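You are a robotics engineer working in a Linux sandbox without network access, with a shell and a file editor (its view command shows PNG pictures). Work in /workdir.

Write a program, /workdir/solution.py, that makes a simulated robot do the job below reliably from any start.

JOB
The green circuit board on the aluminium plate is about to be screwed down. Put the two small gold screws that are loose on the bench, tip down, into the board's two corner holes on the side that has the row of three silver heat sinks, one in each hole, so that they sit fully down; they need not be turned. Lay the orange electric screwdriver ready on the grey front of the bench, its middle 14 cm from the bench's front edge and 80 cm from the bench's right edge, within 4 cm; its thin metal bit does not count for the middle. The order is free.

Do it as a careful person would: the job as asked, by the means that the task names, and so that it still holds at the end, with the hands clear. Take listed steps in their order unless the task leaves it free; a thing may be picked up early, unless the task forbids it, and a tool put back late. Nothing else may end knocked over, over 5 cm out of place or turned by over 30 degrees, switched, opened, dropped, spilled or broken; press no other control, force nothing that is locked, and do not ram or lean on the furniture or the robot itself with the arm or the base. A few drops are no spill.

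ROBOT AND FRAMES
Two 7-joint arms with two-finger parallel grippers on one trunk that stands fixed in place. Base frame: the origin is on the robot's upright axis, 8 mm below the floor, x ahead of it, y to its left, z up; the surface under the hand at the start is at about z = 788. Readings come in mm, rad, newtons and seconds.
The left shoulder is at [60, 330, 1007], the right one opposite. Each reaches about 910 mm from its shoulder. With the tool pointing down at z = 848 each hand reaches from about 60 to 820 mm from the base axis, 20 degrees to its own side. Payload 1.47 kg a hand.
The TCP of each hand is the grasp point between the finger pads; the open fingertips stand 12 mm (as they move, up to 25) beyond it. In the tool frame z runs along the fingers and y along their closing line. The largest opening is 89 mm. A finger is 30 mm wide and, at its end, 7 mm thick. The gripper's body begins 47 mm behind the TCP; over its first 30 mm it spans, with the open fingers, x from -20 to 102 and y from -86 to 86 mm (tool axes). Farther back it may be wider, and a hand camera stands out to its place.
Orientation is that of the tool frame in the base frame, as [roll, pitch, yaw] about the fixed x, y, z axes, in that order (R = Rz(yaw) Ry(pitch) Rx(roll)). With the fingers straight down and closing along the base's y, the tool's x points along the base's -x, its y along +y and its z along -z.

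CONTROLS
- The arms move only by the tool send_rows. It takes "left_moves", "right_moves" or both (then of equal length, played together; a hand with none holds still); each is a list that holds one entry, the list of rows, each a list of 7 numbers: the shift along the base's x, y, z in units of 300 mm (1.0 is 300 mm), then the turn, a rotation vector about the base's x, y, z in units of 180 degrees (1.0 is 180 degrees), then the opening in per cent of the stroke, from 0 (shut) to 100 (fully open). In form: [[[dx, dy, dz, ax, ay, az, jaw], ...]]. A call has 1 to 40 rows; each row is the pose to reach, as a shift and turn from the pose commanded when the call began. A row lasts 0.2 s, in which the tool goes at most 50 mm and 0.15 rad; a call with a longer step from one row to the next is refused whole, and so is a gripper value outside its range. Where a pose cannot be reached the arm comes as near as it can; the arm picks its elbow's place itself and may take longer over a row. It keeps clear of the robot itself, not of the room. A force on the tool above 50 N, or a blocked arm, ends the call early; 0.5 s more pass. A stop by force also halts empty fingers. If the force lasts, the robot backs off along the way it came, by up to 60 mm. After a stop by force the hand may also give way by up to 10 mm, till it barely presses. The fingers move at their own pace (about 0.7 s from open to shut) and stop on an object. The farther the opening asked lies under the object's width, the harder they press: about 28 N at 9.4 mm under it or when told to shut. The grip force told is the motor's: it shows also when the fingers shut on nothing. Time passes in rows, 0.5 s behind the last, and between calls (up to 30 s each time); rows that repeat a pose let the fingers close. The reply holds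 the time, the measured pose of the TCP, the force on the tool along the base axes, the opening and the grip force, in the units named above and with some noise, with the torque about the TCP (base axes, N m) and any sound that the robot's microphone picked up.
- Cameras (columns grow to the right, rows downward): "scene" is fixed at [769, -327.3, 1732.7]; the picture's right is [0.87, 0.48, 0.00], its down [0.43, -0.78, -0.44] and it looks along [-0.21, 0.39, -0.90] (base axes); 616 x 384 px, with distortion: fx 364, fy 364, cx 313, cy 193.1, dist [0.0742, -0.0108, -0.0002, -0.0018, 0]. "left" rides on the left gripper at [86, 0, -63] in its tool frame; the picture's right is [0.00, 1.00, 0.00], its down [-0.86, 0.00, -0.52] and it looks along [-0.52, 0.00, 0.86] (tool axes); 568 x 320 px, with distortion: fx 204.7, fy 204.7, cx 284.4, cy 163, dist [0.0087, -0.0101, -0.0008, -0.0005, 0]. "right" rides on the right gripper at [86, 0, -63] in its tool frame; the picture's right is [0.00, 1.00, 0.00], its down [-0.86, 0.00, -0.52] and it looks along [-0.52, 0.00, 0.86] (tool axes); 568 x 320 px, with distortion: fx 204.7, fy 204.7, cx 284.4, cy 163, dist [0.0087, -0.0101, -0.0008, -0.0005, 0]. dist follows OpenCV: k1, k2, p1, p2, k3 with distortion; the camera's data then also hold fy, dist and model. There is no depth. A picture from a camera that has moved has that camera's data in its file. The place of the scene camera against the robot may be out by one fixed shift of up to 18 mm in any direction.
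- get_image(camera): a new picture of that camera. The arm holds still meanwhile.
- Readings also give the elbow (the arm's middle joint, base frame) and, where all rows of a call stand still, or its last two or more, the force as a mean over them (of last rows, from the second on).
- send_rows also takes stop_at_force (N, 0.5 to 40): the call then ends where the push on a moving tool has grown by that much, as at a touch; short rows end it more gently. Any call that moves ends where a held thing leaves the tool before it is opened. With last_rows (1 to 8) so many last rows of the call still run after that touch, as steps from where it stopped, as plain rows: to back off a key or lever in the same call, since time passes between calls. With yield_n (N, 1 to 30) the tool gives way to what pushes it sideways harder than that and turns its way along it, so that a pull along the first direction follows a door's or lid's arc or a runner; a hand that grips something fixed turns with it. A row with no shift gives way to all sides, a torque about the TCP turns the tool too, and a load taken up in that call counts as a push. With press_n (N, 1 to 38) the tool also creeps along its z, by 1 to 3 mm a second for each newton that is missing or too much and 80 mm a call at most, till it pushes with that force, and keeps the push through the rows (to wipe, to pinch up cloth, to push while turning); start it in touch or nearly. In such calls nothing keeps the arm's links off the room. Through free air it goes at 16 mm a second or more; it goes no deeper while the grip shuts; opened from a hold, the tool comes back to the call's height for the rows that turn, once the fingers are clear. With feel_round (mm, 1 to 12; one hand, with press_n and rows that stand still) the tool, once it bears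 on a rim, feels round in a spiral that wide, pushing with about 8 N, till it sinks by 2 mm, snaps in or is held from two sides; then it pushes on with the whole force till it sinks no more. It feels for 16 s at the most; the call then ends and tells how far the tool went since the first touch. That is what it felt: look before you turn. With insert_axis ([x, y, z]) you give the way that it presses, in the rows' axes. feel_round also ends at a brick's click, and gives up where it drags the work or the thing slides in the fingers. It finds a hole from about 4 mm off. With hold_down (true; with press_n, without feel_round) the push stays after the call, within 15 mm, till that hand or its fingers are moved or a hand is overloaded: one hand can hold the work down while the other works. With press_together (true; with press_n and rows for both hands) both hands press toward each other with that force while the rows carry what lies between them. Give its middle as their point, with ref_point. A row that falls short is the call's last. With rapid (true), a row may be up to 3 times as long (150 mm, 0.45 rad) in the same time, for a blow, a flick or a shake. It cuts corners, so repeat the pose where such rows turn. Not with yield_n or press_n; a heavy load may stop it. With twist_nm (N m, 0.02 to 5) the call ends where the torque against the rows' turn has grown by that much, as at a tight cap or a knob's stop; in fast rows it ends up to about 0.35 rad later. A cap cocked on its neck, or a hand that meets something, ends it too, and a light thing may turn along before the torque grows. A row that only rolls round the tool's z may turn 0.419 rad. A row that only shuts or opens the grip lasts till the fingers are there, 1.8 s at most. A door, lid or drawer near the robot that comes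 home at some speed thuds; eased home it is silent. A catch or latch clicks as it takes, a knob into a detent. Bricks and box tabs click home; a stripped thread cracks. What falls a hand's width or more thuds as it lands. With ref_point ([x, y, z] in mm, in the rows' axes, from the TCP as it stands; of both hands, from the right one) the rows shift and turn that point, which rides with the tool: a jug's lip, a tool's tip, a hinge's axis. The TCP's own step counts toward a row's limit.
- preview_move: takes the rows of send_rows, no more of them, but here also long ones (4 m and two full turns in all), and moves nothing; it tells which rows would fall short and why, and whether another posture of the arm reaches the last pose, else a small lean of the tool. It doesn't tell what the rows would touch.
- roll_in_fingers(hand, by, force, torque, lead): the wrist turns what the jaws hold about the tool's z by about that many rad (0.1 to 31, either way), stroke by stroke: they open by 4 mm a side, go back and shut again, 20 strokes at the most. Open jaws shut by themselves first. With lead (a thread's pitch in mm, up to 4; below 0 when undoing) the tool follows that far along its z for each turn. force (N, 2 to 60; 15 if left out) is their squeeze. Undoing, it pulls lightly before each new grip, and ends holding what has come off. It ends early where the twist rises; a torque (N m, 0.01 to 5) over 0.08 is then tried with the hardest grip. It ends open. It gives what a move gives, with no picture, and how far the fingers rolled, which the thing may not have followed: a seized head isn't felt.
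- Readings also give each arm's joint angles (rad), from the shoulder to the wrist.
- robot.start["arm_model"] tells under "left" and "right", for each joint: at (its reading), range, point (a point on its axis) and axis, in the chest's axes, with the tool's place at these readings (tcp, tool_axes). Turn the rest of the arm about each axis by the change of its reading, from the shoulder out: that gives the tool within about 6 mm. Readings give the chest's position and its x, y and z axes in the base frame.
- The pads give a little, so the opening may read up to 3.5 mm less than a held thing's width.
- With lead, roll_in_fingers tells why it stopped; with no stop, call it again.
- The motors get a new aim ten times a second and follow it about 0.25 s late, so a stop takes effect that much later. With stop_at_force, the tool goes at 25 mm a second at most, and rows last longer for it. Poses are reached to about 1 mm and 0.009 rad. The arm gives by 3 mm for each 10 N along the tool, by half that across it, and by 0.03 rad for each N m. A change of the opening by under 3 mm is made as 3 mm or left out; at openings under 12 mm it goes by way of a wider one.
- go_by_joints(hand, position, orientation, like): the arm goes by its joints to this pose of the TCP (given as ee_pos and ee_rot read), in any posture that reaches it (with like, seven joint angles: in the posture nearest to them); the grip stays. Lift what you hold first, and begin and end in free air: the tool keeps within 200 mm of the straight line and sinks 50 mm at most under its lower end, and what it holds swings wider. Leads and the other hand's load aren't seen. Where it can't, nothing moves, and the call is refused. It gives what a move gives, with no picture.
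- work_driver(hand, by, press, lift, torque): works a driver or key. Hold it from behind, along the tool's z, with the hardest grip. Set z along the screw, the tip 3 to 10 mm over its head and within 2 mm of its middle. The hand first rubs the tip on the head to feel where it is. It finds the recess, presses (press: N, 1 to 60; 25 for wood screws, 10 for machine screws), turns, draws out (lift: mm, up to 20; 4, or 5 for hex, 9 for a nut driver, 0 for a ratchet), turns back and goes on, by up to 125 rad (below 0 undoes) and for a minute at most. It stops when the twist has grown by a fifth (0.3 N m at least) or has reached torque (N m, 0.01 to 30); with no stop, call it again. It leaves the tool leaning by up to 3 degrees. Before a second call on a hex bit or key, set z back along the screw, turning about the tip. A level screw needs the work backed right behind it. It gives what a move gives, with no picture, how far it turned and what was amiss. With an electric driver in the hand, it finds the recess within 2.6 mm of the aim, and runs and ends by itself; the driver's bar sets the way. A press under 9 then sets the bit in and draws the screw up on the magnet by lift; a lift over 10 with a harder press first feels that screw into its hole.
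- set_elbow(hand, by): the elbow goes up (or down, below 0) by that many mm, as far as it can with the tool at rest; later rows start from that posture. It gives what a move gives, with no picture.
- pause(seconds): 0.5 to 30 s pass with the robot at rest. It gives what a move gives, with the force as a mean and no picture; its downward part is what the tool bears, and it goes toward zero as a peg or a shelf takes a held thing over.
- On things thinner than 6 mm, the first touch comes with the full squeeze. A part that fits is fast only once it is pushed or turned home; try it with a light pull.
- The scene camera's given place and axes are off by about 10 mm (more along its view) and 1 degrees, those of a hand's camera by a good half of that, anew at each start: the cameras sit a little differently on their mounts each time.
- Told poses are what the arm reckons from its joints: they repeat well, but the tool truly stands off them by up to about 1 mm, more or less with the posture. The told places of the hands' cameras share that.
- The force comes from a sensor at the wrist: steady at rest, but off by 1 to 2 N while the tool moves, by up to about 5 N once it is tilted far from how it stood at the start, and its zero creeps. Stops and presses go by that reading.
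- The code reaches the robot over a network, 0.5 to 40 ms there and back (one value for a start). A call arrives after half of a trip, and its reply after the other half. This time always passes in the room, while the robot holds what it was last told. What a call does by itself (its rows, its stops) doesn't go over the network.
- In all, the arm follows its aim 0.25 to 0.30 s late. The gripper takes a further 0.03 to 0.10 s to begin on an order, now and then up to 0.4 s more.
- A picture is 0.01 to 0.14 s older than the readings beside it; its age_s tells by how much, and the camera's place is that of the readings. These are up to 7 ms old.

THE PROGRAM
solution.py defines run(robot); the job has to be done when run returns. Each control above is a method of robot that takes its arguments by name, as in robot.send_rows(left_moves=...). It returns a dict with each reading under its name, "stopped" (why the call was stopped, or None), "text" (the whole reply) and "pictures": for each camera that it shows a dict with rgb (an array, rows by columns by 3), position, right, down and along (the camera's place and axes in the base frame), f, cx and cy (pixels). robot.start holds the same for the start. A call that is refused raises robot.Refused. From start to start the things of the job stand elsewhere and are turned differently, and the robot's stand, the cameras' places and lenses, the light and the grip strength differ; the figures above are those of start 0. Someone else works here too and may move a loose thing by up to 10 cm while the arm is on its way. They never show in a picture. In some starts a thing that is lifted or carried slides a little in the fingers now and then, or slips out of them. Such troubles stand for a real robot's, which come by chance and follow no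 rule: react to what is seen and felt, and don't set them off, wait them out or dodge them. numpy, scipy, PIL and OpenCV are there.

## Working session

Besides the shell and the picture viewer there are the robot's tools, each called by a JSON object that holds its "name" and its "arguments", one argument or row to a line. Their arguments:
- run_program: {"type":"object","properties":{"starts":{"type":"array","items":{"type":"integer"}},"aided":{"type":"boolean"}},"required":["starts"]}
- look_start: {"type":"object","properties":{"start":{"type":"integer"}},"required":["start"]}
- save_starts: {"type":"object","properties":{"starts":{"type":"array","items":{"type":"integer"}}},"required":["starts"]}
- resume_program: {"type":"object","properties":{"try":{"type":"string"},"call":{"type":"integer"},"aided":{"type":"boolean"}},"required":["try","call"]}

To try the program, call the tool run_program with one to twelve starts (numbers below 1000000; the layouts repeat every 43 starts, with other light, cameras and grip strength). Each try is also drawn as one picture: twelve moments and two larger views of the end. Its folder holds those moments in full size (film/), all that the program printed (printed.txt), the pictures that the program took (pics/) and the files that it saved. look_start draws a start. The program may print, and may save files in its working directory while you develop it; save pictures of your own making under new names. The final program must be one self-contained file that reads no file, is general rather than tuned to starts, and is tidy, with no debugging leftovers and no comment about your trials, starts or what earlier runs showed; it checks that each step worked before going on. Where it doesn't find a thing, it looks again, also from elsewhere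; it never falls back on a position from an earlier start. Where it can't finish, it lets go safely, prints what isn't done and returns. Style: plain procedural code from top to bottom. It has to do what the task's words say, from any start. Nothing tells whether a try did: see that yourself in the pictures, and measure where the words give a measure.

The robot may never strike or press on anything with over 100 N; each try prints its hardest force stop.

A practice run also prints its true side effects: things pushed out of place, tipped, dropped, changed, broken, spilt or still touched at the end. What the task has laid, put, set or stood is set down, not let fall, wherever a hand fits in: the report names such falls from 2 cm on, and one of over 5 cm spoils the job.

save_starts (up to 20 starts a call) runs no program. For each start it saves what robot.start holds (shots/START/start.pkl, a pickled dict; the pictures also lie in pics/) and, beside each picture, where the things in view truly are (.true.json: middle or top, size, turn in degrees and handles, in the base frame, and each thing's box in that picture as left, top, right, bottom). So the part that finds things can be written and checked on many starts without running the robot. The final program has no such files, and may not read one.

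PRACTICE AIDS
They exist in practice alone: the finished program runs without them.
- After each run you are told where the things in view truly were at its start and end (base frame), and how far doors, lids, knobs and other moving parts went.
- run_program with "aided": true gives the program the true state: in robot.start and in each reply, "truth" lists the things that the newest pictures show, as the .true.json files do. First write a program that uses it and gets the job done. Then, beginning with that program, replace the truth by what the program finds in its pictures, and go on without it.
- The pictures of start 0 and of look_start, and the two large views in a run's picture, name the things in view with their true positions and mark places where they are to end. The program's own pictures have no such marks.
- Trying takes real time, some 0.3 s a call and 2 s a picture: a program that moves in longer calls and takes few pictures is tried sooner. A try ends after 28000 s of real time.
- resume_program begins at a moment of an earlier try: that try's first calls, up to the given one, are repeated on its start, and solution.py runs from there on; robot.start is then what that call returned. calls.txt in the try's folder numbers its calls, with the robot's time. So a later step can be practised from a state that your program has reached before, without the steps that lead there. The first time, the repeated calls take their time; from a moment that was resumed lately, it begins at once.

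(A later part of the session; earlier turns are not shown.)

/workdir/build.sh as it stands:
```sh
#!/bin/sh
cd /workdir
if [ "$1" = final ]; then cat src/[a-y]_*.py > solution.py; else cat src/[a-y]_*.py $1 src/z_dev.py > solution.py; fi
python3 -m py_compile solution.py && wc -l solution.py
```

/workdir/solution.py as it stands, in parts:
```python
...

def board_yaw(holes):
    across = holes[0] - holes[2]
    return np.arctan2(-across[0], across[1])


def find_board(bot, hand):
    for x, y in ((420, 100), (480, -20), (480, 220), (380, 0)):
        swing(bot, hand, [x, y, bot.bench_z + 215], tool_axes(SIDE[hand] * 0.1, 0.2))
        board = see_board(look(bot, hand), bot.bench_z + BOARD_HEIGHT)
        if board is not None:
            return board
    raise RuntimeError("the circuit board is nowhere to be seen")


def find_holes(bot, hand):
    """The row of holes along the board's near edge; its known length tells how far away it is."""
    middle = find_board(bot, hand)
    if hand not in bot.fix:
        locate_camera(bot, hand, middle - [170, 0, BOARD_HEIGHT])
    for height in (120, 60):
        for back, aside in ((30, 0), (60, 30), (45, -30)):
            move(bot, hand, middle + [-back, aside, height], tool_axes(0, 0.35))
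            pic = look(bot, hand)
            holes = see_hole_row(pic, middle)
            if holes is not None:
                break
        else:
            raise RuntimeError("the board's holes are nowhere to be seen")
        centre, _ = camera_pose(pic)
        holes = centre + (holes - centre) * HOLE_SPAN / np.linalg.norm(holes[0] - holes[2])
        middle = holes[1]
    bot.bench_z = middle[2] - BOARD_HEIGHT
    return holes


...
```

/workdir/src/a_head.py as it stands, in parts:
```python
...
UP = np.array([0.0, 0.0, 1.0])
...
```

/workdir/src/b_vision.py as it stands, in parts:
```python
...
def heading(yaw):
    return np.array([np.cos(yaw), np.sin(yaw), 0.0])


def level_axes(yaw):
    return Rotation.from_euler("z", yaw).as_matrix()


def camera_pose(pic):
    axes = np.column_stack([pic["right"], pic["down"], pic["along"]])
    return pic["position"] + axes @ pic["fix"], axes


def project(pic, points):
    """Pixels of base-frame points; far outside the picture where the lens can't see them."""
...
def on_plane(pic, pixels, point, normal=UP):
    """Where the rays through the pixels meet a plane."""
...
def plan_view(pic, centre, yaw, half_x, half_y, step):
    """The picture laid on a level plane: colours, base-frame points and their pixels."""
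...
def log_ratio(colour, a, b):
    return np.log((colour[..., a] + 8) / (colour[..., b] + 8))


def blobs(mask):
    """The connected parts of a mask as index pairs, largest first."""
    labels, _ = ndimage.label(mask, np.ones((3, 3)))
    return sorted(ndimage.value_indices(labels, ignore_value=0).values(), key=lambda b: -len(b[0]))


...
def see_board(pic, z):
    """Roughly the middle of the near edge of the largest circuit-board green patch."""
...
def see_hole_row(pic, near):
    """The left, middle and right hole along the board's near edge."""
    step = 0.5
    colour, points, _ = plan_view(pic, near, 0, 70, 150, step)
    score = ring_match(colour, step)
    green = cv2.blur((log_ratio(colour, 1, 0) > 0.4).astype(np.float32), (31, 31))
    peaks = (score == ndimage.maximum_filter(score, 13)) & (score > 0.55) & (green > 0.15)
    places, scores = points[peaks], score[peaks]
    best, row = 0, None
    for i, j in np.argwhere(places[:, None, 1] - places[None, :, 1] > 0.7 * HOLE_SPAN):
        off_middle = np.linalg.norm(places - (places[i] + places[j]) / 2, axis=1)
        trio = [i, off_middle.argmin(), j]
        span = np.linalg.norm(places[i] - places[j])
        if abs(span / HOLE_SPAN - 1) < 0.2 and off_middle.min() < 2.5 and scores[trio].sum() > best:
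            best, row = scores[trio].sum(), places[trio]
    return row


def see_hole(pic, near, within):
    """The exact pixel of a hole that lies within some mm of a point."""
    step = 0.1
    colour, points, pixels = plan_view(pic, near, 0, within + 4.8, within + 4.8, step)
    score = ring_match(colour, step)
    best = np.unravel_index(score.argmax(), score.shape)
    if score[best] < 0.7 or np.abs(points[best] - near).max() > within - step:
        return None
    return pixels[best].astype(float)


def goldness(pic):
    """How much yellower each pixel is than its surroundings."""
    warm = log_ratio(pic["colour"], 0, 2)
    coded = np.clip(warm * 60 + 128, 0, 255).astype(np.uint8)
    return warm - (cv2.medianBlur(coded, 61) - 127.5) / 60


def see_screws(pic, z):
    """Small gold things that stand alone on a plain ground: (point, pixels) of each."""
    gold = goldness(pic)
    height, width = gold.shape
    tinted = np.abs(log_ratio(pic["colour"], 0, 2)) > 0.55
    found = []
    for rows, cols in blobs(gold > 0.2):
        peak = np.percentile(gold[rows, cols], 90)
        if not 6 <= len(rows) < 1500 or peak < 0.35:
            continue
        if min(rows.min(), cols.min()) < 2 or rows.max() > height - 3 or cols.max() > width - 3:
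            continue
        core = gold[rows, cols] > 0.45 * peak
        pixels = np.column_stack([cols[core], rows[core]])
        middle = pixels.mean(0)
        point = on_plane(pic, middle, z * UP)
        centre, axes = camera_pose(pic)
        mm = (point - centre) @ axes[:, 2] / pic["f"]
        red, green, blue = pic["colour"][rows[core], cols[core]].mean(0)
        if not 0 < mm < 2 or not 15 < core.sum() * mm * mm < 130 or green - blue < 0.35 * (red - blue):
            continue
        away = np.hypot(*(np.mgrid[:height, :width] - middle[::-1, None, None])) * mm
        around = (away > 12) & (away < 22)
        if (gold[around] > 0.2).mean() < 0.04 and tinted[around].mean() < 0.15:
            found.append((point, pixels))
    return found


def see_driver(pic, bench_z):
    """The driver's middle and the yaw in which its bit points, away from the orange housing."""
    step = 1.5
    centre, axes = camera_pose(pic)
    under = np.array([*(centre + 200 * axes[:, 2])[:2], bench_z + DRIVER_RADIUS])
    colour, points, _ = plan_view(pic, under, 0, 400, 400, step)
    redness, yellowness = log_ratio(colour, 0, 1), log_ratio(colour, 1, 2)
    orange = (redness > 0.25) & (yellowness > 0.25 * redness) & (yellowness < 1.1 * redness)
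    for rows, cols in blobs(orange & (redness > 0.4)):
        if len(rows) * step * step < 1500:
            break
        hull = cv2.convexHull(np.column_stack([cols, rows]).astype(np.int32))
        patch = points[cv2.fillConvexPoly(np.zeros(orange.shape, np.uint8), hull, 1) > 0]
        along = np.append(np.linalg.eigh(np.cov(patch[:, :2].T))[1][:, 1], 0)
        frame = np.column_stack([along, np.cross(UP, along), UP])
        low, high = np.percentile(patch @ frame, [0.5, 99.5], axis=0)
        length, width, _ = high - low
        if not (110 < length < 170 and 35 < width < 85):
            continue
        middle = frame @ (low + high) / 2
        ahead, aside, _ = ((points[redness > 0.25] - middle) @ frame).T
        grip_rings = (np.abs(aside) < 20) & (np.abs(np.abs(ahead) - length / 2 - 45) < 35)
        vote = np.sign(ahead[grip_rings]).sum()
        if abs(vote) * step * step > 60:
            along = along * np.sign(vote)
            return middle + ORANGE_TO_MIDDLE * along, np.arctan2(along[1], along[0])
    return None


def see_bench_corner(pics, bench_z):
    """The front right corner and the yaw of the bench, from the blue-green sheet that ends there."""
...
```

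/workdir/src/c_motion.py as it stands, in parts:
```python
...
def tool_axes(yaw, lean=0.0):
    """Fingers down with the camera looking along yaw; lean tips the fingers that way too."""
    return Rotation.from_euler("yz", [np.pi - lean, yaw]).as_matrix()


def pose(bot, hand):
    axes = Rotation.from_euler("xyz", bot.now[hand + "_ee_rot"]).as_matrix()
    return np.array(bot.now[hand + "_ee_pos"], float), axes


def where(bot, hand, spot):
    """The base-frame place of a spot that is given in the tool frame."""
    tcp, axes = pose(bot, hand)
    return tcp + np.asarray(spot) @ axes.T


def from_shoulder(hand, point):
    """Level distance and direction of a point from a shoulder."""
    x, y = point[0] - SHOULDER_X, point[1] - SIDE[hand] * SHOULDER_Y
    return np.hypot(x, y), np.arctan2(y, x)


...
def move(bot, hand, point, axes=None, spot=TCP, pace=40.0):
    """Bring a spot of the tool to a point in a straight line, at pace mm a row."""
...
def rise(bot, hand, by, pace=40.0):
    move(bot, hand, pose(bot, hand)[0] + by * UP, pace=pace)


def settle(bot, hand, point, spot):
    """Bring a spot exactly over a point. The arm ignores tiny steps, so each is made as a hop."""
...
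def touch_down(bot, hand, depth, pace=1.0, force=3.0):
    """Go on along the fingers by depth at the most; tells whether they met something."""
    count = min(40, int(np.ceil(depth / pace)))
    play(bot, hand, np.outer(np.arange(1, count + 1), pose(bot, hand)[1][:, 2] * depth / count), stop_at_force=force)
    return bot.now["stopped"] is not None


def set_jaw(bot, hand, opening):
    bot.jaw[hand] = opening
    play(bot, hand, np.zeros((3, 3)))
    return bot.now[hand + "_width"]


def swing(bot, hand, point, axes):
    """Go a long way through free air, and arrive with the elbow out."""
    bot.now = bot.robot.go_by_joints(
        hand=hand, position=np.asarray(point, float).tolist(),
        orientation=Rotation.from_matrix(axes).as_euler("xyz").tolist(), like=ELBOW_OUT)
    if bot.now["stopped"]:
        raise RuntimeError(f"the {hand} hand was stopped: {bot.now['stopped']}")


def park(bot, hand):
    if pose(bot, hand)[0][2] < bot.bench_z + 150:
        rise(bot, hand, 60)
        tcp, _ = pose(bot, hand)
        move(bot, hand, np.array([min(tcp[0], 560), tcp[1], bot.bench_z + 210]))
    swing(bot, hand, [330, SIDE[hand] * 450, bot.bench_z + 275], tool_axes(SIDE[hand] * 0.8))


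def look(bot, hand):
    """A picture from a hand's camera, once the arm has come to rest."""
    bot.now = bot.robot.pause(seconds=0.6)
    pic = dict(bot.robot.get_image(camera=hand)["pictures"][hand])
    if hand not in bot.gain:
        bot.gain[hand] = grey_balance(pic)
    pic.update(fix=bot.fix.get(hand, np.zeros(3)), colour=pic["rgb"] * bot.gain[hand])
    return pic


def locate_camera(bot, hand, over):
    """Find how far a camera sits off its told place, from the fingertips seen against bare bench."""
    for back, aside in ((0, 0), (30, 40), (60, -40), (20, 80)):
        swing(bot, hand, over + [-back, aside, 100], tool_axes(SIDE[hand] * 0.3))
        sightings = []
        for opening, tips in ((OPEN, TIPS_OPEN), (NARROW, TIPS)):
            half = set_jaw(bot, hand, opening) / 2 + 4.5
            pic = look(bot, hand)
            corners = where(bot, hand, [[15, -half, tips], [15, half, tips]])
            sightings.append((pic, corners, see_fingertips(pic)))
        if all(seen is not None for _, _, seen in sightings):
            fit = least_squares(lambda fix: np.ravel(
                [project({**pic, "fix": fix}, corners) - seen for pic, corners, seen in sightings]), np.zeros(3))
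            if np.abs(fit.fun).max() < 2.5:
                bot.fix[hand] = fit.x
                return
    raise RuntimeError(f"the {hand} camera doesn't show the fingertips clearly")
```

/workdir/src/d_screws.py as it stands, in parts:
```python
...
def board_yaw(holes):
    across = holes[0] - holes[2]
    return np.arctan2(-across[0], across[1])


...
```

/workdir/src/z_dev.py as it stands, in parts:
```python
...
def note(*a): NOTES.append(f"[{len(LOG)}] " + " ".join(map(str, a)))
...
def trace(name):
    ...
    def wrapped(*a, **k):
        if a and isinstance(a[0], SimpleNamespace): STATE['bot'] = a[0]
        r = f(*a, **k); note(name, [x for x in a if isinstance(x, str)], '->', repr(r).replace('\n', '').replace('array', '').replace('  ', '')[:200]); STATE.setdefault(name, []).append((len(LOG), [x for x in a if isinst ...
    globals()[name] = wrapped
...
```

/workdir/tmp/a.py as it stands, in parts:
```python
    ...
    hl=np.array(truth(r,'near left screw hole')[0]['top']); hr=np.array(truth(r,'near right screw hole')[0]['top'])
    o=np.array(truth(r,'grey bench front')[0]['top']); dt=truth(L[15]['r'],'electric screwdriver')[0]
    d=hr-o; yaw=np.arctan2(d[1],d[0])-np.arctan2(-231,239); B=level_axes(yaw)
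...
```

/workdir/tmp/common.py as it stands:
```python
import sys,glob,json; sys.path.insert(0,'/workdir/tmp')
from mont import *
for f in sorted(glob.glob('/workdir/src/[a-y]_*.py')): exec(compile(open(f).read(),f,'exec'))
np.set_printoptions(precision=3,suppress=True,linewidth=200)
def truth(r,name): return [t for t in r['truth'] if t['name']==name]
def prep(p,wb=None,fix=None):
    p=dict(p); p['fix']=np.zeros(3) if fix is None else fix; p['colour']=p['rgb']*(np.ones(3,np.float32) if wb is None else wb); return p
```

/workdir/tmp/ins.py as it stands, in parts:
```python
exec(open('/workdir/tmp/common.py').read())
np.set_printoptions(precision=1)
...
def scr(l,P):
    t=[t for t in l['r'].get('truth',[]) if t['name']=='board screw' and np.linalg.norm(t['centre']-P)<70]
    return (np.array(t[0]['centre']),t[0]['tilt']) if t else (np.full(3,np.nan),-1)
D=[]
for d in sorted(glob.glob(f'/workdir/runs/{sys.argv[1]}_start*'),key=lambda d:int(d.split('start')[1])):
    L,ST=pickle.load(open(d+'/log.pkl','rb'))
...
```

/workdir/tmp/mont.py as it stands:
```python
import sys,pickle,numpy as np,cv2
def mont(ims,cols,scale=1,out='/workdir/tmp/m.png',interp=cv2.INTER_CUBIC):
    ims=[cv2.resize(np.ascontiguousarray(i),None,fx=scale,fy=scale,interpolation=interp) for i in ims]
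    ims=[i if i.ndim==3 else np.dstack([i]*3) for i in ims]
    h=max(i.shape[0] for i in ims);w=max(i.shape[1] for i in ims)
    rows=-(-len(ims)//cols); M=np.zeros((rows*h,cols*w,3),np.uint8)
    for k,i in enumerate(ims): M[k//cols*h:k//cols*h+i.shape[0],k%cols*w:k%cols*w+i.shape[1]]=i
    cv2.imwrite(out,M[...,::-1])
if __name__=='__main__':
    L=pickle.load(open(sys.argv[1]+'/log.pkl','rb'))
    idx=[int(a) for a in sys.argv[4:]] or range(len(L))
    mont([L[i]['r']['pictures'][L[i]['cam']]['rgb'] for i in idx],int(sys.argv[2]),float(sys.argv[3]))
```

```bash
cd /workdir && cat > tmp/b.py <<'E'
exec(open('tmp/common.py').read())
np.set_printoptions(precision=1)
ims=[]
for d in sorted(glob.glob('runs/009_*')):
    L,ST=pickle.load(open(d+'/log.pkl','rb'))
    end,_,holes=ST['find_holes'][0]
    i=[i for i in range(end) if L[i]['name']=='get_image'][-2]
    p=prep(L[i]['r']['pictures']['left'],ST['gain']['left'],ST['fix']['left'])
    yaw=board_yaw(holes)
    c,_,_=plan_view(p,holes[1]+45*heading(yaw)+56*UP,yaw,55,100,.5); ims.append(c.clip(0,255).astype(np.uint8))
mont(ims[:9],3)
D=pickle.load(open('tmp/ins.pkl','rb')); out=[]
for k,(d,h,hole,axes,held,ii,H,s1,t1) in enumerate(D):
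    L,ST=pickle.load(open(d+'/log.pkl','rb'))
    r=[]
    for i in [i for i in range(ii[0]+1) if L[i]['name']=='get_image'][-2:]:
        l=L[i]['last']; pic=prep(L[i]['r']['pictures'][h],ST['gain'][h],ST['fix'][h]);P=np.array(l[h+'_ee_pos']);R=Rotation.from_euler('xyz',l[h+'_ee_rot']).as_matrix()
        px=np.argwhere(goldness(pic)>.35)[:,::-1]
        q=(on_plane(pic,px,P+R@held,R[:,2])-P)@R-held; q=q[(np.abs(q)<[16,4,1]).all(1)]
        r+=[len(q),q[:,0].mean(),*np.percentile(q[:,0],[3,97]),np.percentile(q[:,0],[3,97]).mean()]
    out.append(r)
print(np.mean(out,0),np.std(out,0).round(2).tolist(),np.min(out,0),np.max(out,0),sep='\n')
E
python3 tmp/b.py
```

```text
[145.    0.7  -5.7   9.3   1.8 142.4   1.2  -5.4   9.4   2. ]
[19.62, 0.56, 0.43, 0.73, 0.44, 23.87, 0.63, 0.65, 0.67, 0.51]
[116.   -0.4  -6.6   8.    0.8  97.    0.2  -6.5   8.3   1.3]
[176.    1.6  -4.7  10.5   2.4 192.    2.5  -4.   10.6   3.3]
```

View /workdir/tmp/m.png

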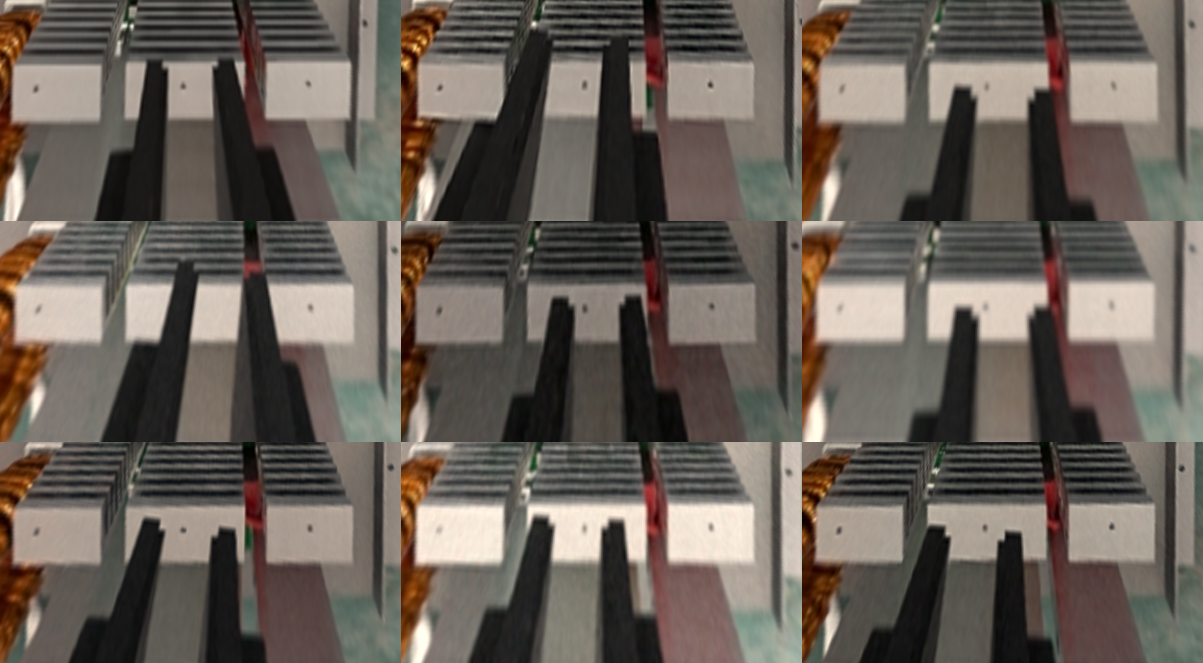

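```bash
cd /workdir && cat > src/a_head.py <<'E'
"""Put the two loose screws into the board's corner holes and lay the electric driver ready.

Lengths are in mm and angles in rad, in the base frame unless a name or comment says otherwise.
"""
from types import SimpleNamespace

import cv2
import numpy as np
from scipy import ndimage
from scipy.optimize import least_squares
from scipy.spatial.transform import Rotation
from scipy.stats import siegelslopes

# The robot
SIDE = {"left": 1, "right": -1}
UP = np.array([0.0, 0.0, 1.0])
SHOULDER_X, SHOULDER_Y = 60.0, 330.0
ELBOW_OUT = [-1.2, 0.8, 1.6, 2.0, -0.8, 1.2, -2.2]  # leaves shoulder and wrist room to turn
REACH = 705.0            # level distance from the shoulder with the tool upright
WRIST_TO_TIPS = 272.0
OPEN, NARROW, SHUT = 100, 15, 0
TIPS = 24.7              # fingertips beyond the TCP when nearly shut
TIPS_OPEN = 12.0
TCP = np.zeros(3)
PINCH = np.array([-10.0, 0.0, TIPS])  # near the fingers' far edge, to keep off the heat sinks
ROUGH_BENCH_Z = 785.0    # only for aiming the first pictures

# The things
CORNERS = {"left": 0, "right": 2}  # their places in the board's row of three holes
HOLE_SPAN = 167.0        # between the corner holes
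BOARD_HEIGHT = 10.5      # the holes' solder rings over the bench
RIM = 1.5                # fingertips that rest on the board, over the rings
SINK_HEIGHT = 56.0       # the heat sinks' tops over the board
HEAD_HEIGHT = 0.8        # where a standing screw's gold patch appears, over its seat
SHANK = 8.0
DRIVER_RADIUS = 22.0
ORANGE_TO_MIDDLE = 42.0  # from the middle of the orange housing to that of the whole driver
GRIP_TO_MIDDLE = 12.0    # keeps the fingers behind the driver's trigger
FROM_FRONT, FROM_RIGHT = 140.0, 800.0
E
python3 - <<'E'
s=open('/workdir/src/b_vision.py').read()
s=s.replace('''def see_hole(pic''','''def count_heat_sinks(pic, holes):
    """How many bright blocks stand side by side right behind a row of holes."""
    yaw = board_yaw(holes)
    colour, _, _ = plan_view(pic, holes[1] + 35 * heading(yaw) + SINK_HEIGHT * UP, yaw, 6, 90, 1)
    brightness = np.median(colour.min(2), axis=0, keepdims=True)
    return sum(len(cols) > 25 for _, cols in blobs(brightness > 0.85 * np.median(brightness)))


def see_hole(pic''')
s=s.replace('''def camera_pose''','''def board_yaw(holes):
    across = holes[0] - holes[2]
    return np.arctan2(-across[0], across[1])


def camera_pose''')
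a=s.index('def goldness'); b=s.index('def see_driver')
s=s[:a]+'''def goldness(pic):
    """How much yellower each pixel is than its surroundings."""
    warm = log_ratio(pic["colour"], 0, 2)
    coded = np.clip(warm * 60 + 128, 0, 255).astype(np.uint8)
    return warm - ((cv2.medianBlur(coded, 61) - 127.5) / 60).clip(-0.1)


def see_screws(pic, z):
    """The middles, at a height, of the screw-sized gold patches with no other gold round them."""
    gold = goldness(pic)
    centre, axes = camera_pose(pic)
    golden = np.argwhere(gold > 0.2)
    found = []
    for rows, cols in blobs(gold > 0.2):
        if len(rows) < 6:
            break
        peak = np.percentile(gold[rows, cols], 90)
        core = gold[rows, cols] > 0.45 * peak
        rows, cols = rows[core], cols[core]
        point = on_plane(pic, [cols.mean(), rows.mean()], z * UP)
        mm = (point - centre) @ axes[:, 2] / pic["f"]
        red, green, blue = pic["colour"][rows, cols].mean(0)
        if peak > 0.35 and 0 < mm < 2 and 15 < len(rows) * mm * mm < 130 and green - blue > 0.35 * (red - blue):
            away = np.linalg.norm(golden - [rows.mean(), cols.mean()], axis=1) * mm
            if np.sum((away > 12) & (away < 22)) * mm * mm < 45:
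                found.append(point)
    return found


def see_screw(pic, near, within):
    """The screw that stands within some mm of a point."""
    close = [point for point in see_screws(pic, near[2]) if np.linalg.norm(point - near) < within]
    return close[0] if close else None


def see_slide(pic, grip, axes):
    """How far a screw in the gap between the fingers has slid from where it was gripped."""
    pixels = np.argwhere(goldness(pic) > 0.35)[:, ::-1]
    pixels = pixels[np.all(np.abs(pixels - project(pic, grip)) < [6, 20], axis=1)]
    if len(pixels) < 30:
        return np.inf
    ends = np.percentile((on_plane(pic, pixels, grip + 2 * axes[:, 2], axes[:, 2]) - grip) @ axes[:, 0], [3, 97])
    return abs(ends.mean())


'''+s[b:]
open('/workdir/src/b_vision.py','w').write(s)

s=open('/workdir/src/c_motion.py').read()
a=s.index('def swing'); b=s.index('def look')
s=s[:a]+'''def swing(bot, hand, point, axes):
    """Back away from the bench, then go a long way through free air and arrive with the elbow out."""
    tcp, _ = pose(bot, hand)
    if tcp[2] < bot.bench_z + 160:
        rise(bot, hand, 25, pace=10)
        move(bot, hand, np.array([0.8 * tcp[0] + 80, tcp[1], bot.bench_z + 180]))
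    bot.now = bot.robot.go_by_joints(
        hand=hand, position=np.asarray(point, float).tolist(),
        orientation=Rotation.from_matrix(axes).as_euler("xyz").tolist(), like=ELBOW_OUT)
    if bot.now["stopped"]:
        raise RuntimeError(f"the {hand} hand was stopped: {bot.now['stopped']}")


def make_room(bot, for_hand=None):
    """Take every other hand out of the way, to its own side."""
    for hand in sorted(SIDE, key=lambda hand: -SIDE[hand] * pose(bot, hand)[0][1]):
        rest = [330, SIDE[hand] * 450, bot.bench_z + 275]
        if hand != for_hand and np.linalg.norm(pose(bot, hand)[0] - rest) > 30:
            swing(bot, hand, rest, tool_axes(SIDE[hand] * 0.8))


def let_go(bot):
    """Set down whatever a hand holds, and open the fingers."""
    for hand in SIDE:
        if bot.jaw[hand] == SHUT:
            width = set_jaw(bot, hand, SHUT)
            if width > 2:
                touch_down(bot, hand, max(10, pose(bot, hand)[0][2] - bot.bench_z - 15))
            set_jaw(bot, hand, NARROW if width < 10 else OPEN)


'''+s[b:]
s=s.replace('''    for back, aside in ((0, 0), (30, 40), (60, -40), (20, 80)):
        swing(bot, hand, over + [-back, aside, 100], tool_axes(SIDE[hand] * 0.3))
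''','''    swing(bot, hand, over + 200 * UP, tool_axes(0))
    for back, aside in ((0, 0), (30, 40), (60, -40), (20, 80)):
        move(bot, hand, over + [-back, aside, 100])
''')
s+='''

def take_hand(bot, hand):
    """Make a hand ready to work alone."""
    make_room(bot, hand)
    if hand not in bot.fix:
        locate_camera(bot, hand, find_board(bot, hand) - [180, 0, BOARD_HEIGHT])
'''
s=s.replace('''def locate_camera''','''def find_board(bot, hand):
    for x, y in ((420, 100), (480, -20), (480, 220), (380, 0)):
        swing(bot, hand, [x, y, bot.bench_z + 215], tool_axes(0, 0.2))
        board = see_board(look(bot, hand), bot.bench_z + BOARD_HEIGHT)
        if board is not None:
            return board
    raise RuntimeError("the circuit board is nowhere to be seen")


def locate_camera''')
open('/workdir/src/c_motion.py','w').write(s)
E
cat > src/d_screws.py <<'E'


# ---------------------------------------------------------------- the screws

def find_holes(bot, hand):
    """The row of holes before the three heat sinks, first from high up and then from close by."""
    middle = find_board(bot, hand)
    for height, lean, sinks_in_view in ((130, 0.5, True), (60, 0.35, False)):
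        for back, aside in ((30, 0), (45, 25), (35, -25)):
            move(bot, hand, middle + [-back, aside, height], tool_axes(0, lean))
            pic = look(bot, hand)
            holes = see_hole_row(pic, middle)
            if holes is not None and (not sinks_in_view or count_heat_sinks(pic, holes) == 3):
                break
        else:
            raise RuntimeError("no row of holes is to be seen before three heat sinks")
        middle = holes[1]
    bot.bench_z = middle[2] - BOARD_HEIGHT
    return holes


def look_sidelong(bot, hole):
    """A picture of a corner hole from before the board's middle, in which height shows as a shift."""
    move(bot, hole.hand, hole.place, hole.axes, PINCH + [-35, 0, 25], pace=20)
    move(bot, hole.hand, hole.place, hole.axes, PINCH + [-65, 80 * hole.side, 25], pace=20)
    return look(bot, hole.hand)


def measure_hole(bot, corner):
    """The exact place of a hole, seen between the fingertips while they rest on the board."""
    if bot.row is None:
        take_hand(bot, "left")
        bot.row = find_holes(bot, "left")
    place, yaw = bot.row[CORNERS[corner]], board_yaw(bot.row)
    hand = min(SIDE, key=lambda hand: max(REACH - 30, from_shoulder(hand, place)[0]))
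    distance, direction = from_shoulder(hand, place)
    axes = tool_axes(yaw, lean=max(0.0, distance - REACH) / (WRIST_TO_TIPS * np.cos(direction - yaw)))
    take_hand(bot, hand)
    swing(bot, hand, place + [-120, 0, 170], axes)
    set_jaw(bot, hand, NARROW)
    move(bot, hand, place, axes, PINCH + [-30, 0, 35])
    pic = look(bot, hand)
    place = see_hole(pic, place, 5)
    if place is not None:
        move(bot, hand, place, axes, PINCH + [-1, 0, 7], pace=10)
        if touch_down(bot, hand, 12):
            pic = look(bot, hand)
            place[2] = where(bot, hand, PINCH + [5, 0, 0])[2] - RIM
            place = see_hole(pic, place, 5)
            rise(bot, hand, 10)
            if place is not None:
                hole = SimpleNamespace(hand=hand, place=place, axes=axes, side=SIDE[corner])
                hole.sidelong = see_hole(look_sidelong(bot, hole), place, 7)
                if hole.sidelong is not None:
                    bot.bench_z = place[2] - BOARD_HEIGHT
                    return hole
    bot.row = None
    raise RuntimeError("the hole isn't where it was seen")


def find_screw(bot, hole):
    """Of the loose screws before the board, the one farthest to a hole's side."""
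    yaw = board_yaw(bot.row)
    for offset in ((-150, 50, 170), (-70, 130, 160), (-70, -70, 160), (-240, 150, 170), (-240, -70, 170)):
        swing(bot, hole.hand, bot.row[1] + level_axes(yaw) @ offset, tool_axes(yaw))
        loose = []
        for screw in see_screws(look(bot, hole.hand), bot.bench_z + HEAD_HEIGHT):
            ahead, aside, _ = (screw - bot.row[1]) @ level_axes(yaw)
            if -380 < ahead < 0 and -250 < aside < 310:
                loose.append((aside * hole.side, screw))
        if loose:
            return max(loose, key=lambda entry: entry[0])[1]
    raise RuntimeError("no loose screw is to be seen")


def follow_screw(bot, hand, screw, within):
    screw = see_screw(look(bot, hand), screw, within)
    if screw is None:
        raise RuntimeError("the screw isn't where it was seen")
    return screw


def pinch_screw(bot, hand, screw, axes):
    """Pinch a standing screw by its washer, with the fingertips on the ground beside it.

    Gives the grip's place in the tool frame, or None where the fingers got no hold.
    """
    move(bot, hand, screw + 15 * UP, axes, PINCH, pace=20)
    screw = follow_screw(bot, hand, screw, 8)
    for _ in range(6):
        move(bot, hand, screw + 3.5 * UP, axes, PINCH, pace=5)
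        settle(bot, hand, screw + 3.5 * UP, PINCH)
        if not touch_down(bot, hand, 9, 0.7):
            raise RuntimeError("the fingers found no ground beside the screw")
        screw[2] = where(bot, hand, PINCH)[2] + HEAD_HEIGHT
        screw = follow_screw(bot, hand, screw, 6)
        tcp, now = pose(bot, hand)
        x, y, _ = (screw - tcp) @ now
        if abs(x - PINCH[0]) < 1.2 and abs(y) < 0.35:
            break
    if 6 < set_jaw(bot, hand, SHUT) < 8:
        return np.array([x, 0, TIPS])
    set_jaw(bot, hand, NARROW)
    return None


def fetch_screw(bot, hole):
    """Bring a loose screw before a hole. Gives the grip's place in the tool frame."""
    hand, axes = hole.hand, tool_axes(board_yaw(bot.row))
    screw = find_screw(bot, hole)
    move(bot, hand, screw, axes, spot=[0, 0, 90])
    grip = pinch_screw(bot, hand, follow_screw(bot, hand, screw, 20), axes)
    if grip is None:
        raise RuntimeError("the fingers got no hold of the screw")
    rise(bot, hand, 12, pace=3)
    rise(bot, hand, 28)
    move(bot, hand, hole.place, axes, grip + [-110, 0, 30], pace=20)
    if see_slide(look(bot, hand), where(bot, hand, grip), axes) > 2:
        raise RuntimeError("the screw slid in the fingers")
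    return grip


def insert_screw(bot, hole, grip):
    """Lower the shank into the hole till the fingers rest on the board, and let go."""
    hand = hole.hand
    move(bot, hand, hole.place, hole.axes, grip + [-15, 0, SHANK + 14], pace=20)
    move(bot, hand, hole.place, hole.axes, grip + [0, 0, SHANK + 4], pace=5)
    for height in [SHANK + 2] + [RIM + 3] * 5:
        settle(bot, hand, hole.place, grip + [0, 0, height])
        touched = touch_down(bot, hand, height + 3, 0.7)
        miss = where(bot, hand, grip) - hole.place
        if np.abs(miss[:2]).max() < 0.4:
            break
    if not touched or np.abs(miss - RIM * UP).max() > 2.5:
        rise(bot, hand, 20, pace=5)
        move(bot, hand, hole.place, hole.axes, grip + [-110, 0, 25], pace=20)
        raise RuntimeError("the screw didn't go down into the hole")
    set_jaw(bot, hand, NARROW)
    rise(bot, hand, 12, pace=3)


def tend_hole(bot, corner):
    """True where a screw is seen fully down in a corner hole; else puts one in."""
    if corner not in bot.holes:
        bot.holes[corner] = measure_hole(bot, corner)
    hole = bot.holes[corner]
    hand = hole.hand
    if np.linalg.norm(pose(bot, hand)[0] - hole.place) > 130:
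        take_hand(bot, hand)
        swing(bot, hand, hole.place + [-120, 0, 170], hole.axes)
        set_jaw(bot, hand, NARROW)
    pic = look_sidelong(bot, hole)
    sidelong = see_screw(pic, hole.sidelong, 10)
    if sidelong is None:
        if see_hole(pic, hole.sidelong, 2.5) is None:
            del bot.holes[corner]
            raise RuntimeError("neither the hole nor a screw is where the hole was")
        insert_screw(bot, hole, fetch_screw(bot, hole))
        return False
    move(bot, hand, hole.place, hole.axes, PINCH + [-35, 0, 25], pace=20)
    move(bot, hand, hole.place, hole.axes, PINCH + [0, 0, 14], pace=20)
    screw = follow_screw(bot, hand, hole.place, 12)
    back, aside, _ = (screw - hole.place) @ hole.axes
    raised = ((sidelong - hole.sidelong) @ hole.axes[:, 1] - aside) * hole.side
    note("seat", corner, round(back, 1), round(aside, 1), round(raised, 1))  # DEV
    if -3 < back < 1 and abs(aside) < 1.7 and raised < 1.7:
        return True
    grip = pinch_screw(bot, hand, screw + 2 * hole.axes[:, 0] + 2 * UP, hole.axes)
    if grip is not None:
        rise(bot, hand, 15, pace=3)
        insert_screw(bot, hole, grip)
        return False
    rise(bot, hand, 12, pace=3)
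    return np.hypot(back + 1, aside) < 2.5  # its washer lies below the fingers' reach: it is down
E
cat > src/e_driver.py <<'E'


# ---------------------------------------------------------------- the driver

def find_driver_place(bot):
    """Where the driver's middle belongs, measured from the bench's corner, and the bench's yaw."""
    for x in (430, 350, 500):
        pics = []
        for y in (-200, -480, -750):
            swing(bot, "right", [x, y, bot.bench_z + 290], tool_axes(-np.pi / 2, 0.15))
            pics.append(look(bot, "right"))
        found = see_bench_corner(pics, bot.bench_z)
        if found is not None:
            corner, yaw = found
            return corner + level_axes(yaw) @ [FROM_FRONT, FROM_RIGHT, DRIVER_RADIUS], yaw
    raise RuntimeError("the bench's front right corner is nowhere to be seen")


def find_driver(bot, around):
    for ahead, aside, yaw in ((120, -60, -1.2), (0, 40, -1.5), (200, -200, -0.8), (60, -260, -1.5), (120, 120, -1.0)):
        swing(bot, "right", around + [ahead, aside, 220], tool_axes(yaw))
        found = see_driver(look(bot, "right"), bot.bench_z)
        if found is not None:
            return found
    raise RuntimeError("the electric driver is nowhere to be seen")


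def follow_driver(bot, middle, yaw):
    """Hover along the driver, with the camera over its middle, till it is seen right there."""
    for _ in range(4):
        move(bot, "right", middle, tool_axes(yaw + np.pi), spot=[40, 0, 130])
        found = see_driver(look(bot, "right"), bot.bench_z)
        if found is None:
            break
        if np.linalg.norm(found[0] - middle) < 15 and heading(yaw) @ heading(found[1]) > 0.99:
            return found
        middle, yaw = found
    raise RuntimeError("the driver isn't where it was seen")


def tend_driver(bot):
    """True where the driver is seen in its place; else lays it there, along the front edge."""
    hand = "right"
    take_hand(bot, hand)
    if bot.driver_place is None:
        bot.driver_place = find_driver_place(bot)
    place, bench_yaw = bot.driver_place
    middle, yaw = find_driver(bot, place)
    set_jaw(bot, hand, OPEN)
    middle, yaw = follow_driver(bot, middle, yaw)
    if np.linalg.norm(middle - place) < 15:
        return True

    grip = np.array([GRIP_TO_MIDDLE, 0, 6])  # the driver's middle in the tool frame
    move(bot, hand, middle + 55 * UP, tool_axes(yaw + np.pi), grip)
    found = see_driver(look(bot, hand), bot.bench_z)
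    if found is None or np.any(np.abs((found[0] - middle) @ level_axes(yaw)) > [20, 8, 1]):
        raise RuntimeError("the driver isn't where it was seen")
    move(bot, hand, middle + 30 * UP, spot=grip)
    if touch_down(bot, hand, 30, pace=4, force=6):
        raise RuntimeError("the fingers met something beside the driver")
    if not 33 < set_jaw(bot, hand, SHUT) < 52:
        raise RuntimeError("the fingers got no hold of the driver")

    rise(bot, hand, 14, pace=4)
    overshoot = max(0.0, (middle - place) @ heading(bench_yaw) - 50)  # drawn clear of the board before it turns
    move(bot, hand, middle - overshoot * heading(bench_yaw) + 14 * UP, spot=grip, pace=15)
    move(bot, hand, place + 14 * UP, tool_axes(bench_yaw - np.pi / 2), grip, pace=15)
    touch_down(bot, hand, 18, force=8)
    set_jaw(bot, hand, OPEN)
    rise(bot, hand, 50, pace=10)
    return False
E
cat > src/f_run.py <<'E'


# ---------------------------------------------------------------- the job

def see_through(bot, tend, *arguments):
    """Repeat a part of the job till it is seen to be done. Gives None then, else what was amiss."""
    for _ in range(TRIES):
        try:
            if tend(bot, *arguments):
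                return None
            trouble = "it wasn't seen to be in place"
        except (RuntimeError, bot.robot.Refused) as error:
            trouble = str(error)
            note("TROUBLE", trouble)  # DEV
            let_go(bot)
    return trouble


def run(robot):
    bot = SimpleNamespace(robot=robot, now=robot.start, jaw=dict.fromkeys(SIDE, OPEN), gain={}, fix={},
                          bench_z=ROUGH_BENCH_Z, row=None, holes={}, driver_place=None)
    screws = [(f"the screw for the {corner} corner hole", tend_hole, corner) for corner in CORNERS]
    troubles = {}
    for name, *part in screws + [("the electric driver", tend_driver)] + screws:
        troubles[name] = see_through(bot, *part)
    troubles["taking the hands clear"] = see_through(bot, lambda bot: make_room(bot) is None)
    for name, trouble in troubles.items():
        if trouble:
            print(f"Not done: {name} ({trouble}).")
E
echo 'TRIES = 7' >> src/a_head.py
sed -i "s/^for n in '.*'.split():/for n in 'find_holes count_heat_sinks measure_hole find_screw pinch_screw see_slide insert_screw find_driver_place see_driver'.split():/" src/z_dev.py
sed -i 's/if a and isinstance(a\[0\], SimpleNamespace)/if a and hasattr(a[0], "robot")/; s/(str, np.ndarray, float, int))\]/(str, np.ndarray, float, int)) or hasattr(x, "side")]/' src/z_dev.py
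sed -i 's/then cat src\/\[a-y\]_\*.py > solution.py/then cat src\/[a-y]_*.py | grep -v "# DEV$" > solution.py/' build.sh
python3 - <<'E'
s=open('/workdir/src/b_vision.py').read()
s=s.replace('''    """The exact pixel of a hole that lies within some mm of a point."""
    step = 0.1
    colour, points, pixels =''','''    """The middle of an empty hole that lies within some mm of a point, at that point's height."""
    step = 0.1
    colour, points, _ =''').replace("    return pixels[best].astype(float)","    return points[best].copy()")
s=s.replace('''            best, row = scores[trio].sum(), places[trio]
''','''            best, row = scores[trio].sum(), centre + (places[trio] - centre) * HOLE_SPAN / span
''').replace('''    best, row = 0, None
''','''    centre, _ = camera_pose(pic)
    best, row = 0, None
''').replace('''"""The left, middle and right hole along the board's near edge."""''','''"""The left, middle and right hole along an edge of the board; their span tells how far off they are."""''')
open('/workdir/src/b_vision.py','w').write(s)
E
cat > tmp/sum.py <<'E'
exec(open('/workdir/tmp/common.py').read())
np.set_printoptions(precision=1)
for d in sorted(glob.glob(f'/workdir/runs/{sys.argv[1]}_start*'),key=lambda d:int(d.split('start')[1])):
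    L,ST=pickle.load(open(d+'/log.pkl','rb')); N=open(d+'/notes.txt').read().split('\n')
    T=[t for l in L if l['name']=='get_image' for t in l['r'].get('truth',[])]
    out=f"{d.split('start')[1]}: t={L[-1]['last']['time']:.0f}"
    if T:
        last=lambda n:[t for t in T if t['name']==n][-1]
        o=np.array(last('grey bench front')['top']); H=[np.array(last(f'near {c} screw hole')['top']) for c in('left','right')]
        q=H[1]-o; B=level_axes(np.arctan2(q[1],q[0])-np.arctan2(-231,239))
        for h in H:
            s=[t for t in T if t['name']=='board screw' and np.linalg.norm(t['centre']-h)<40]
            out+=f" {(s[-1]['centre']-h).astype(int)}t{s[-1]['tilt']}" if s else ' none'
        dr=last('electric screwdriver'); out+=f" drv {((dr['centre']-o)@B-[0,-280,22]).round()} tilt {dr['tilt']}"
        if 'find_driver_place' in ST: out+=f" goal {((ST['find_driver_place'][0][2][0]-o)@B-[0,-280,22]).round()}"
    out+=f" sinks {[r[2] for r in ST.get('count_heat_sinks',[])]} slide {[round(float(r[2]),1) for r in ST.get('see_slide',[])]} seat "+'|'.join(n.split(' ',2)[2].replace('eft','').replace('ight','') for n in N if ' seat ' in n)
    print(out)
    for n in N:
        if 'TROUBLE' in n or 'Error' in n: print('    ',n[:170])
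E
./build.sh
```

```text
771 solution.py
```

{"name": "run_program", "arguments": {
  "starts": [9,12,13,14],
  "aided": true
}}

```text
start 9: the program ran to its end; ended at 329 s after 253 calls; force stops 0; side effects: none; picture: runs/010_start9/film.png
truly, at the start (base frame, mm): near left screw hole top [713.0, 174.0, 786.0], turned -87.0 degrees; near right screw hole top [730.0, 8.0, 786.0], turned -87.0 degrees; electric screwdriver middle [653.0, -230.0, 798.0], turned -168.0 degrees; grey bench front top [477.0, 224.0, 776.0], turned -87.0 degrees; direction switch middle [656.0, -226.0, 823.0], slid to 0.0 (shut 0.0, open 9.0); screwdriver trigger middle [704.0, -243.0, 798.0], turned to -0.0 degrees (shut 0.0, open 6.0); torque ring middle [752.0, -207.0, 798.0], turned to 0.0 degrees (shut -60.0, open 60.0); screwdriver bit middle [792.0, -199.0, 798.0], turned to -0.0 degrees (shut 0.0, open 360.0); bright blue parts bin middle [650.0, 478.0, 799.0], turned -89.0 degrees; air screwdriver bit middle [811.0, -128.0, 785.0], turned to 0.0 degrees (shut 0.0, open 360.0)
truly, at the end (base frame, mm): board screw middle [713.0, 174.0, 785.0], turned -88.0 degrees; near left screw hole top [713.0, 174.0, 786.0], turned -87.0 degrees; board screw middle [730.0, 8.0, 785.0], turned -89.0 degrees; near right screw hole top [730.0, 8.0, 786.0], turned -87.0 degrees; electric screwdriver middle [502.0, -44.0, 798.0], turned -88.0 degrees; grey bench front top [477.0, 224.0, 776.0], turned -87.0 degrees; bright blue parts bin middle [650.0, 478.0, 799.0], turned -89.0 degrees
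truly, parts that move: direction switch slides from 0 (shut) to 9 (open) mm: 0 at the start, 0 to 0 on the way, 0 at the end; screwdriver trigger turns from 0 (shut) to 6 (open) degrees: -0 at the start, -0 to -0 on the way, -0 at the end; torque ring turns from -60 (shut) to 60 (open) degrees: 0 at the start, 0 to 0 on the way, 0 at the end; screwdriver bit turns from 0 (shut) to 360 (open) degrees: -0 at the start, -0 to -0 on the way, -0 at the end; air screwdriver bit turns from 0 (shut) to 360 (open) degrees: 0 at the start, 0 to 0 on the way, 0 at the end; air screwdriver lever turns from 0 (shut) to 6 (open) degrees: -0 at the start, -0 to -0 on the way, -0 at the end

start 12: the program ran to its end; ended at 448 s after 398 calls; force stops 0; side effects: none; picture: runs/010_start12/film.png
truly, at the start (base frame, mm): near left screw hole top [698.0, 113.0, 793.0], turned -93.0 degrees; near right screw hole top [697.0, -54.0, 793.0], turned -93.0 degrees; electric screwdriver middle [594.0, -306.0, 805.0], turned -135.0 degrees; grey bench front top [469.0, 187.0, 783.0], turned -93.0 degrees; direction switch middle [595.0, -301.0, 829.0], slid to 0.0 (shut 0.0, open 9.0); screwdriver trigger middle [643.0, -288.0, 805.0], turned to -0.0 degrees (shut 0.0, open 6.0); torque ring middle [663.0, -232.0, 805.0], turned to 0.0 degrees (shut -60.0, open 60.0); screwdriver bit middle [693.0, -203.0, 805.0], turned to -0.0 degrees (shut 0.0, open 360.0); bright blue parts bin middle [667.0, 421.0, 806.0], turned -95.0 degrees; air screwdriver bit middle [764.0, -198.0, 792.0], turned to 0.0 degrees (shut 0.0, open 360.0); aluminium chassis plate middle [789.0, 5.0, 831.0], turned -90.0 degrees
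truly, at the end (base frame, mm): board screw middle [697.0, 112.0, 792.0], turned -123.0 degrees; near left screw hole top [698.0, 113.0, 793.0], turned -93.0 degrees; board screw middle [698.0, -55.0, 792.0], turned -93.0 degrees; near right screw hole top [697.0, -54.0, 793.0], turned -93.0 degrees; electric screwdriver middle [468.0, -82.0, 805.0], turned -93.0 degrees; grey bench front top [469.0, 187.0, 783.0], turned -93.0 degrees; bright blue parts bin middle [667.0, 421.0, 806.0], turned -95.0 degrees
truly, parts that move: direction switch slides from 0 (shut) to 9 (open) mm: 0 at the start, 0 to 0 on the way, 0 at the end; screwdriver trigger turns from 0 (shut) to 6 (open) degrees: -0 at the start, -0 to -0 on the way, -0 at the end; torque ring turns from -60 (shut) to 60 (open) degrees: 0 at the start, 0 to 0 on the way, -0 at the end; screwdriver bit turns from 0 (shut) to 360 (open) degrees: -0 at the start, -0 to -0 on the way, 0 at the end; air screwdriver bit turns from 0 (shut) to 360 (open) degrees: 0 at the start, 0 to 0 on the way, 0 at the end; air screwdriver lever turns from 0 (shut) to 6 (open) degrees: -0 at the start, -0 to -0 on the way, -0 at the end
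Not done: the screw for the left corner hole (no row of holes is to be seen before three heat sinks).

start 13: the program ran to its end; ended at 440 s after 374 calls; force stops 0; side effects: none; picture: runs/010_start13/film.png
truly, at the start (base frame, mm): board screw middle [466.0, 224.0, 773.0], turned -85.0 degrees; near left screw hole top [665.0, 149.0, 784.0], turned -85.0 degrees; near right screw hole top [689.0, -16.0, 784.0], turned -85.0 degrees; electric screwdriver middle [648.0, -283.0, 796.0], turned -114.0 degrees; grey bench front top [429.0, 191.0, 774.0], turned -85.0 degrees; direction switch middle [647.0, -278.0, 820.0], slid to 0.0 (shut 0.0, open 9.0); torque ring middle [686.0, -190.0, 796.0], turned to -0.0 degrees (shut -60.0, open 60.0); screwdriver trigger middle [687.0, -250.0, 796.0], turned to -0.0 degrees (shut 0.0, open 6.0); screwdriver bit middle [703.0, -152.0, 796.0], turned to -0.0 degrees (shut 0.0, open 360.0); bright blue parts bin middle [592.0, 451.0, 797.0], turned -87.0 degrees; power board middle [749.0, 76.0, 814.0], turned -82.0 degrees; dark blue parts bin middle [667.0, 451.0, 794.0], turned -86.0 degrees; air screwdriver bit middle [774.0, -149.0, 783.0], turned to 0.0 degrees (shut 0.0, open 360.0); dark green screw box middle [751.0, 433.0, 800.0], turned -87.0 degrees; aluminium chassis plate middle [771.0, 55.0, 822.0], turned -82.0 degrees
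truly, at the end (base frame, mm): board screw middle [665.0, 149.0, 783.0], turned -85.0 degrees; near left screw hole top [665.0, 149.0, 784.0], turned -85.0 degrees; board screw middle [695.0, -13.0, 785.0], turned -67.0 degrees; near right screw hole top [689.0, -16.0, 784.0], turned -85.0 degrees; electric screwdriver middle [463.0, -73.0, 796.0], turned -86.0 degrees; grey bench front top [429.0, 191.0, 774.0], turned -85.0 degrees; bright blue parts bin middle [592.0, 451.0, 797.0], turned -87.0 degrees; dark blue parts bin middle [667.0, 451.0, 794.0], turned -86.0 degrees
truly, parts that move: direction switch slides from 0 (shut) to 9 (open) mm: 0 at the start, 0 to 0 on the way, 0 at the end; torque ring turns from -60 (shut) to 60 (open) degrees: -0 at the start, -0 to -0 on the way, -0 at the end; screwdriver trigger turns from 0 (shut) to 6 (open) degrees: -0 at the start, -0 to -0 on the way, -0 at the end; screwdriver bit turns from 0 (shut) to 360 (open) degrees: -0 at the start, -0 to -0 on the way, 0 at the end; air screwdriver bit turns from 0 (shut) to 360 (open) degrees: 0 at the start, 0 to 0 on the way, 0 at the end; air screwdriver lever turns from 0 (shut) to 6 (open) degrees: -0 at the start, -0 to -0 on the way, -0 at the end
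Not done: the screw for the right corner hole (it found no way there; nothing moved).

start 14: the program ran to its end; ended at 600 s after 545 calls; force stops 0; side effects: none; picture: runs/010_start14/film.png
truly, at the start (base frame, mm): board screw middle [458.0, 354.0, 788.0], turned -86.0 degrees; near left screw hole top [656.0, 274.0, 799.0], turned -86.0 degrees; near right screw hole top [675.0, 108.0, 799.0], turned -86.0 degrees; electric screwdriver middle [558.0, -65.0, 811.0], turned -112.0 degrees; grey bench front top [420.0, 322.0, 789.0], turned -86.0 degrees; direction switch middle [557.0, -60.0, 835.0], slid to 0.0 (shut 0.0, open 9.0); screwdriver trigger middle [596.0, -30.0, 811.0], turned to -0.0 degrees (shut 0.0, open 6.0); torque ring middle [593.0, 30.0, 811.0], turned to -0.0 degrees (shut -60.0, open 60.0); screwdriver bit middle [609.0, 68.0, 811.0], turned to -0.0 degrees (shut 0.0, open 360.0); bright blue parts bin middle [590.0, 577.0, 812.0], turned -88.0 degrees; air screwdriver bit middle [758.0, -26.0, 798.0], turned to 0.0 degrees (shut 0.0, open 360.0); power board middle [738.0, 200.0, 829.0], turned -83.0 degrees; dark blue parts bin middle [665.0, 576.0, 809.0], turned -88.0 degrees; aluminium chassis plate middle [759.0, 178.0, 837.0], turned -83.0 degrees
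truly, at the end (base frame, mm): near left screw hole top [656.0, 274.0, 799.0], turned -86.0 degrees; near right screw hole top [675.0, 108.0, 799.0], turned -86.0 degrees; electric screwdriver middle [450.0, 54.0, 811.0], turned -87.0 degrees; grey bench front top [420.0, 322.0, 789.0], turned -86.0 degrees; screwdriver bit middle [440.0, 196.0, 811.0], turned to -0.0 degrees (shut 0.0, open 360.0); bright blue parts bin middle [590.0, 577.0, 812.0], turned -88.0 degrees; torque ring middle [442.0, 154.0, 811.0], turned to 0.0 degrees (shut -60.0, open 60.0); dark blue parts bin middle [665.0, 576.0, 809.0], turned -88.0 degrees
truly, parts that move: direction switch slides from 0 (shut) to 9 (open) mm: 0 at the start, 0 to 0 on the way, 0 at the end; screwdriver trigger turns from 0 (shut) to 6 (open) degrees: -0 at the start, -0 to -0 on the way, -0 at the end; torque ring turns from -60 (shut) to 60 (open) degrees: -0 at the start, -0 to -0 on the way, 0 at the end; screwdriver bit turns from 0 (shut) to 360 (open) degrees: -0 at the start, -0 to -0 on the way, -0 at the end; air screwdriver bit turns from 0 (shut) to 360 (open) degrees: 0 at the start, 0 to 0 on the way, 0 at the end; air screwdriver lever turns from 0 (shut) to 6 (open) degrees: -0 at the start, -0 to -0 on the way, -0 at the end
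Not done: the screw for the right corner hole (no loose screw is to be seen).
```

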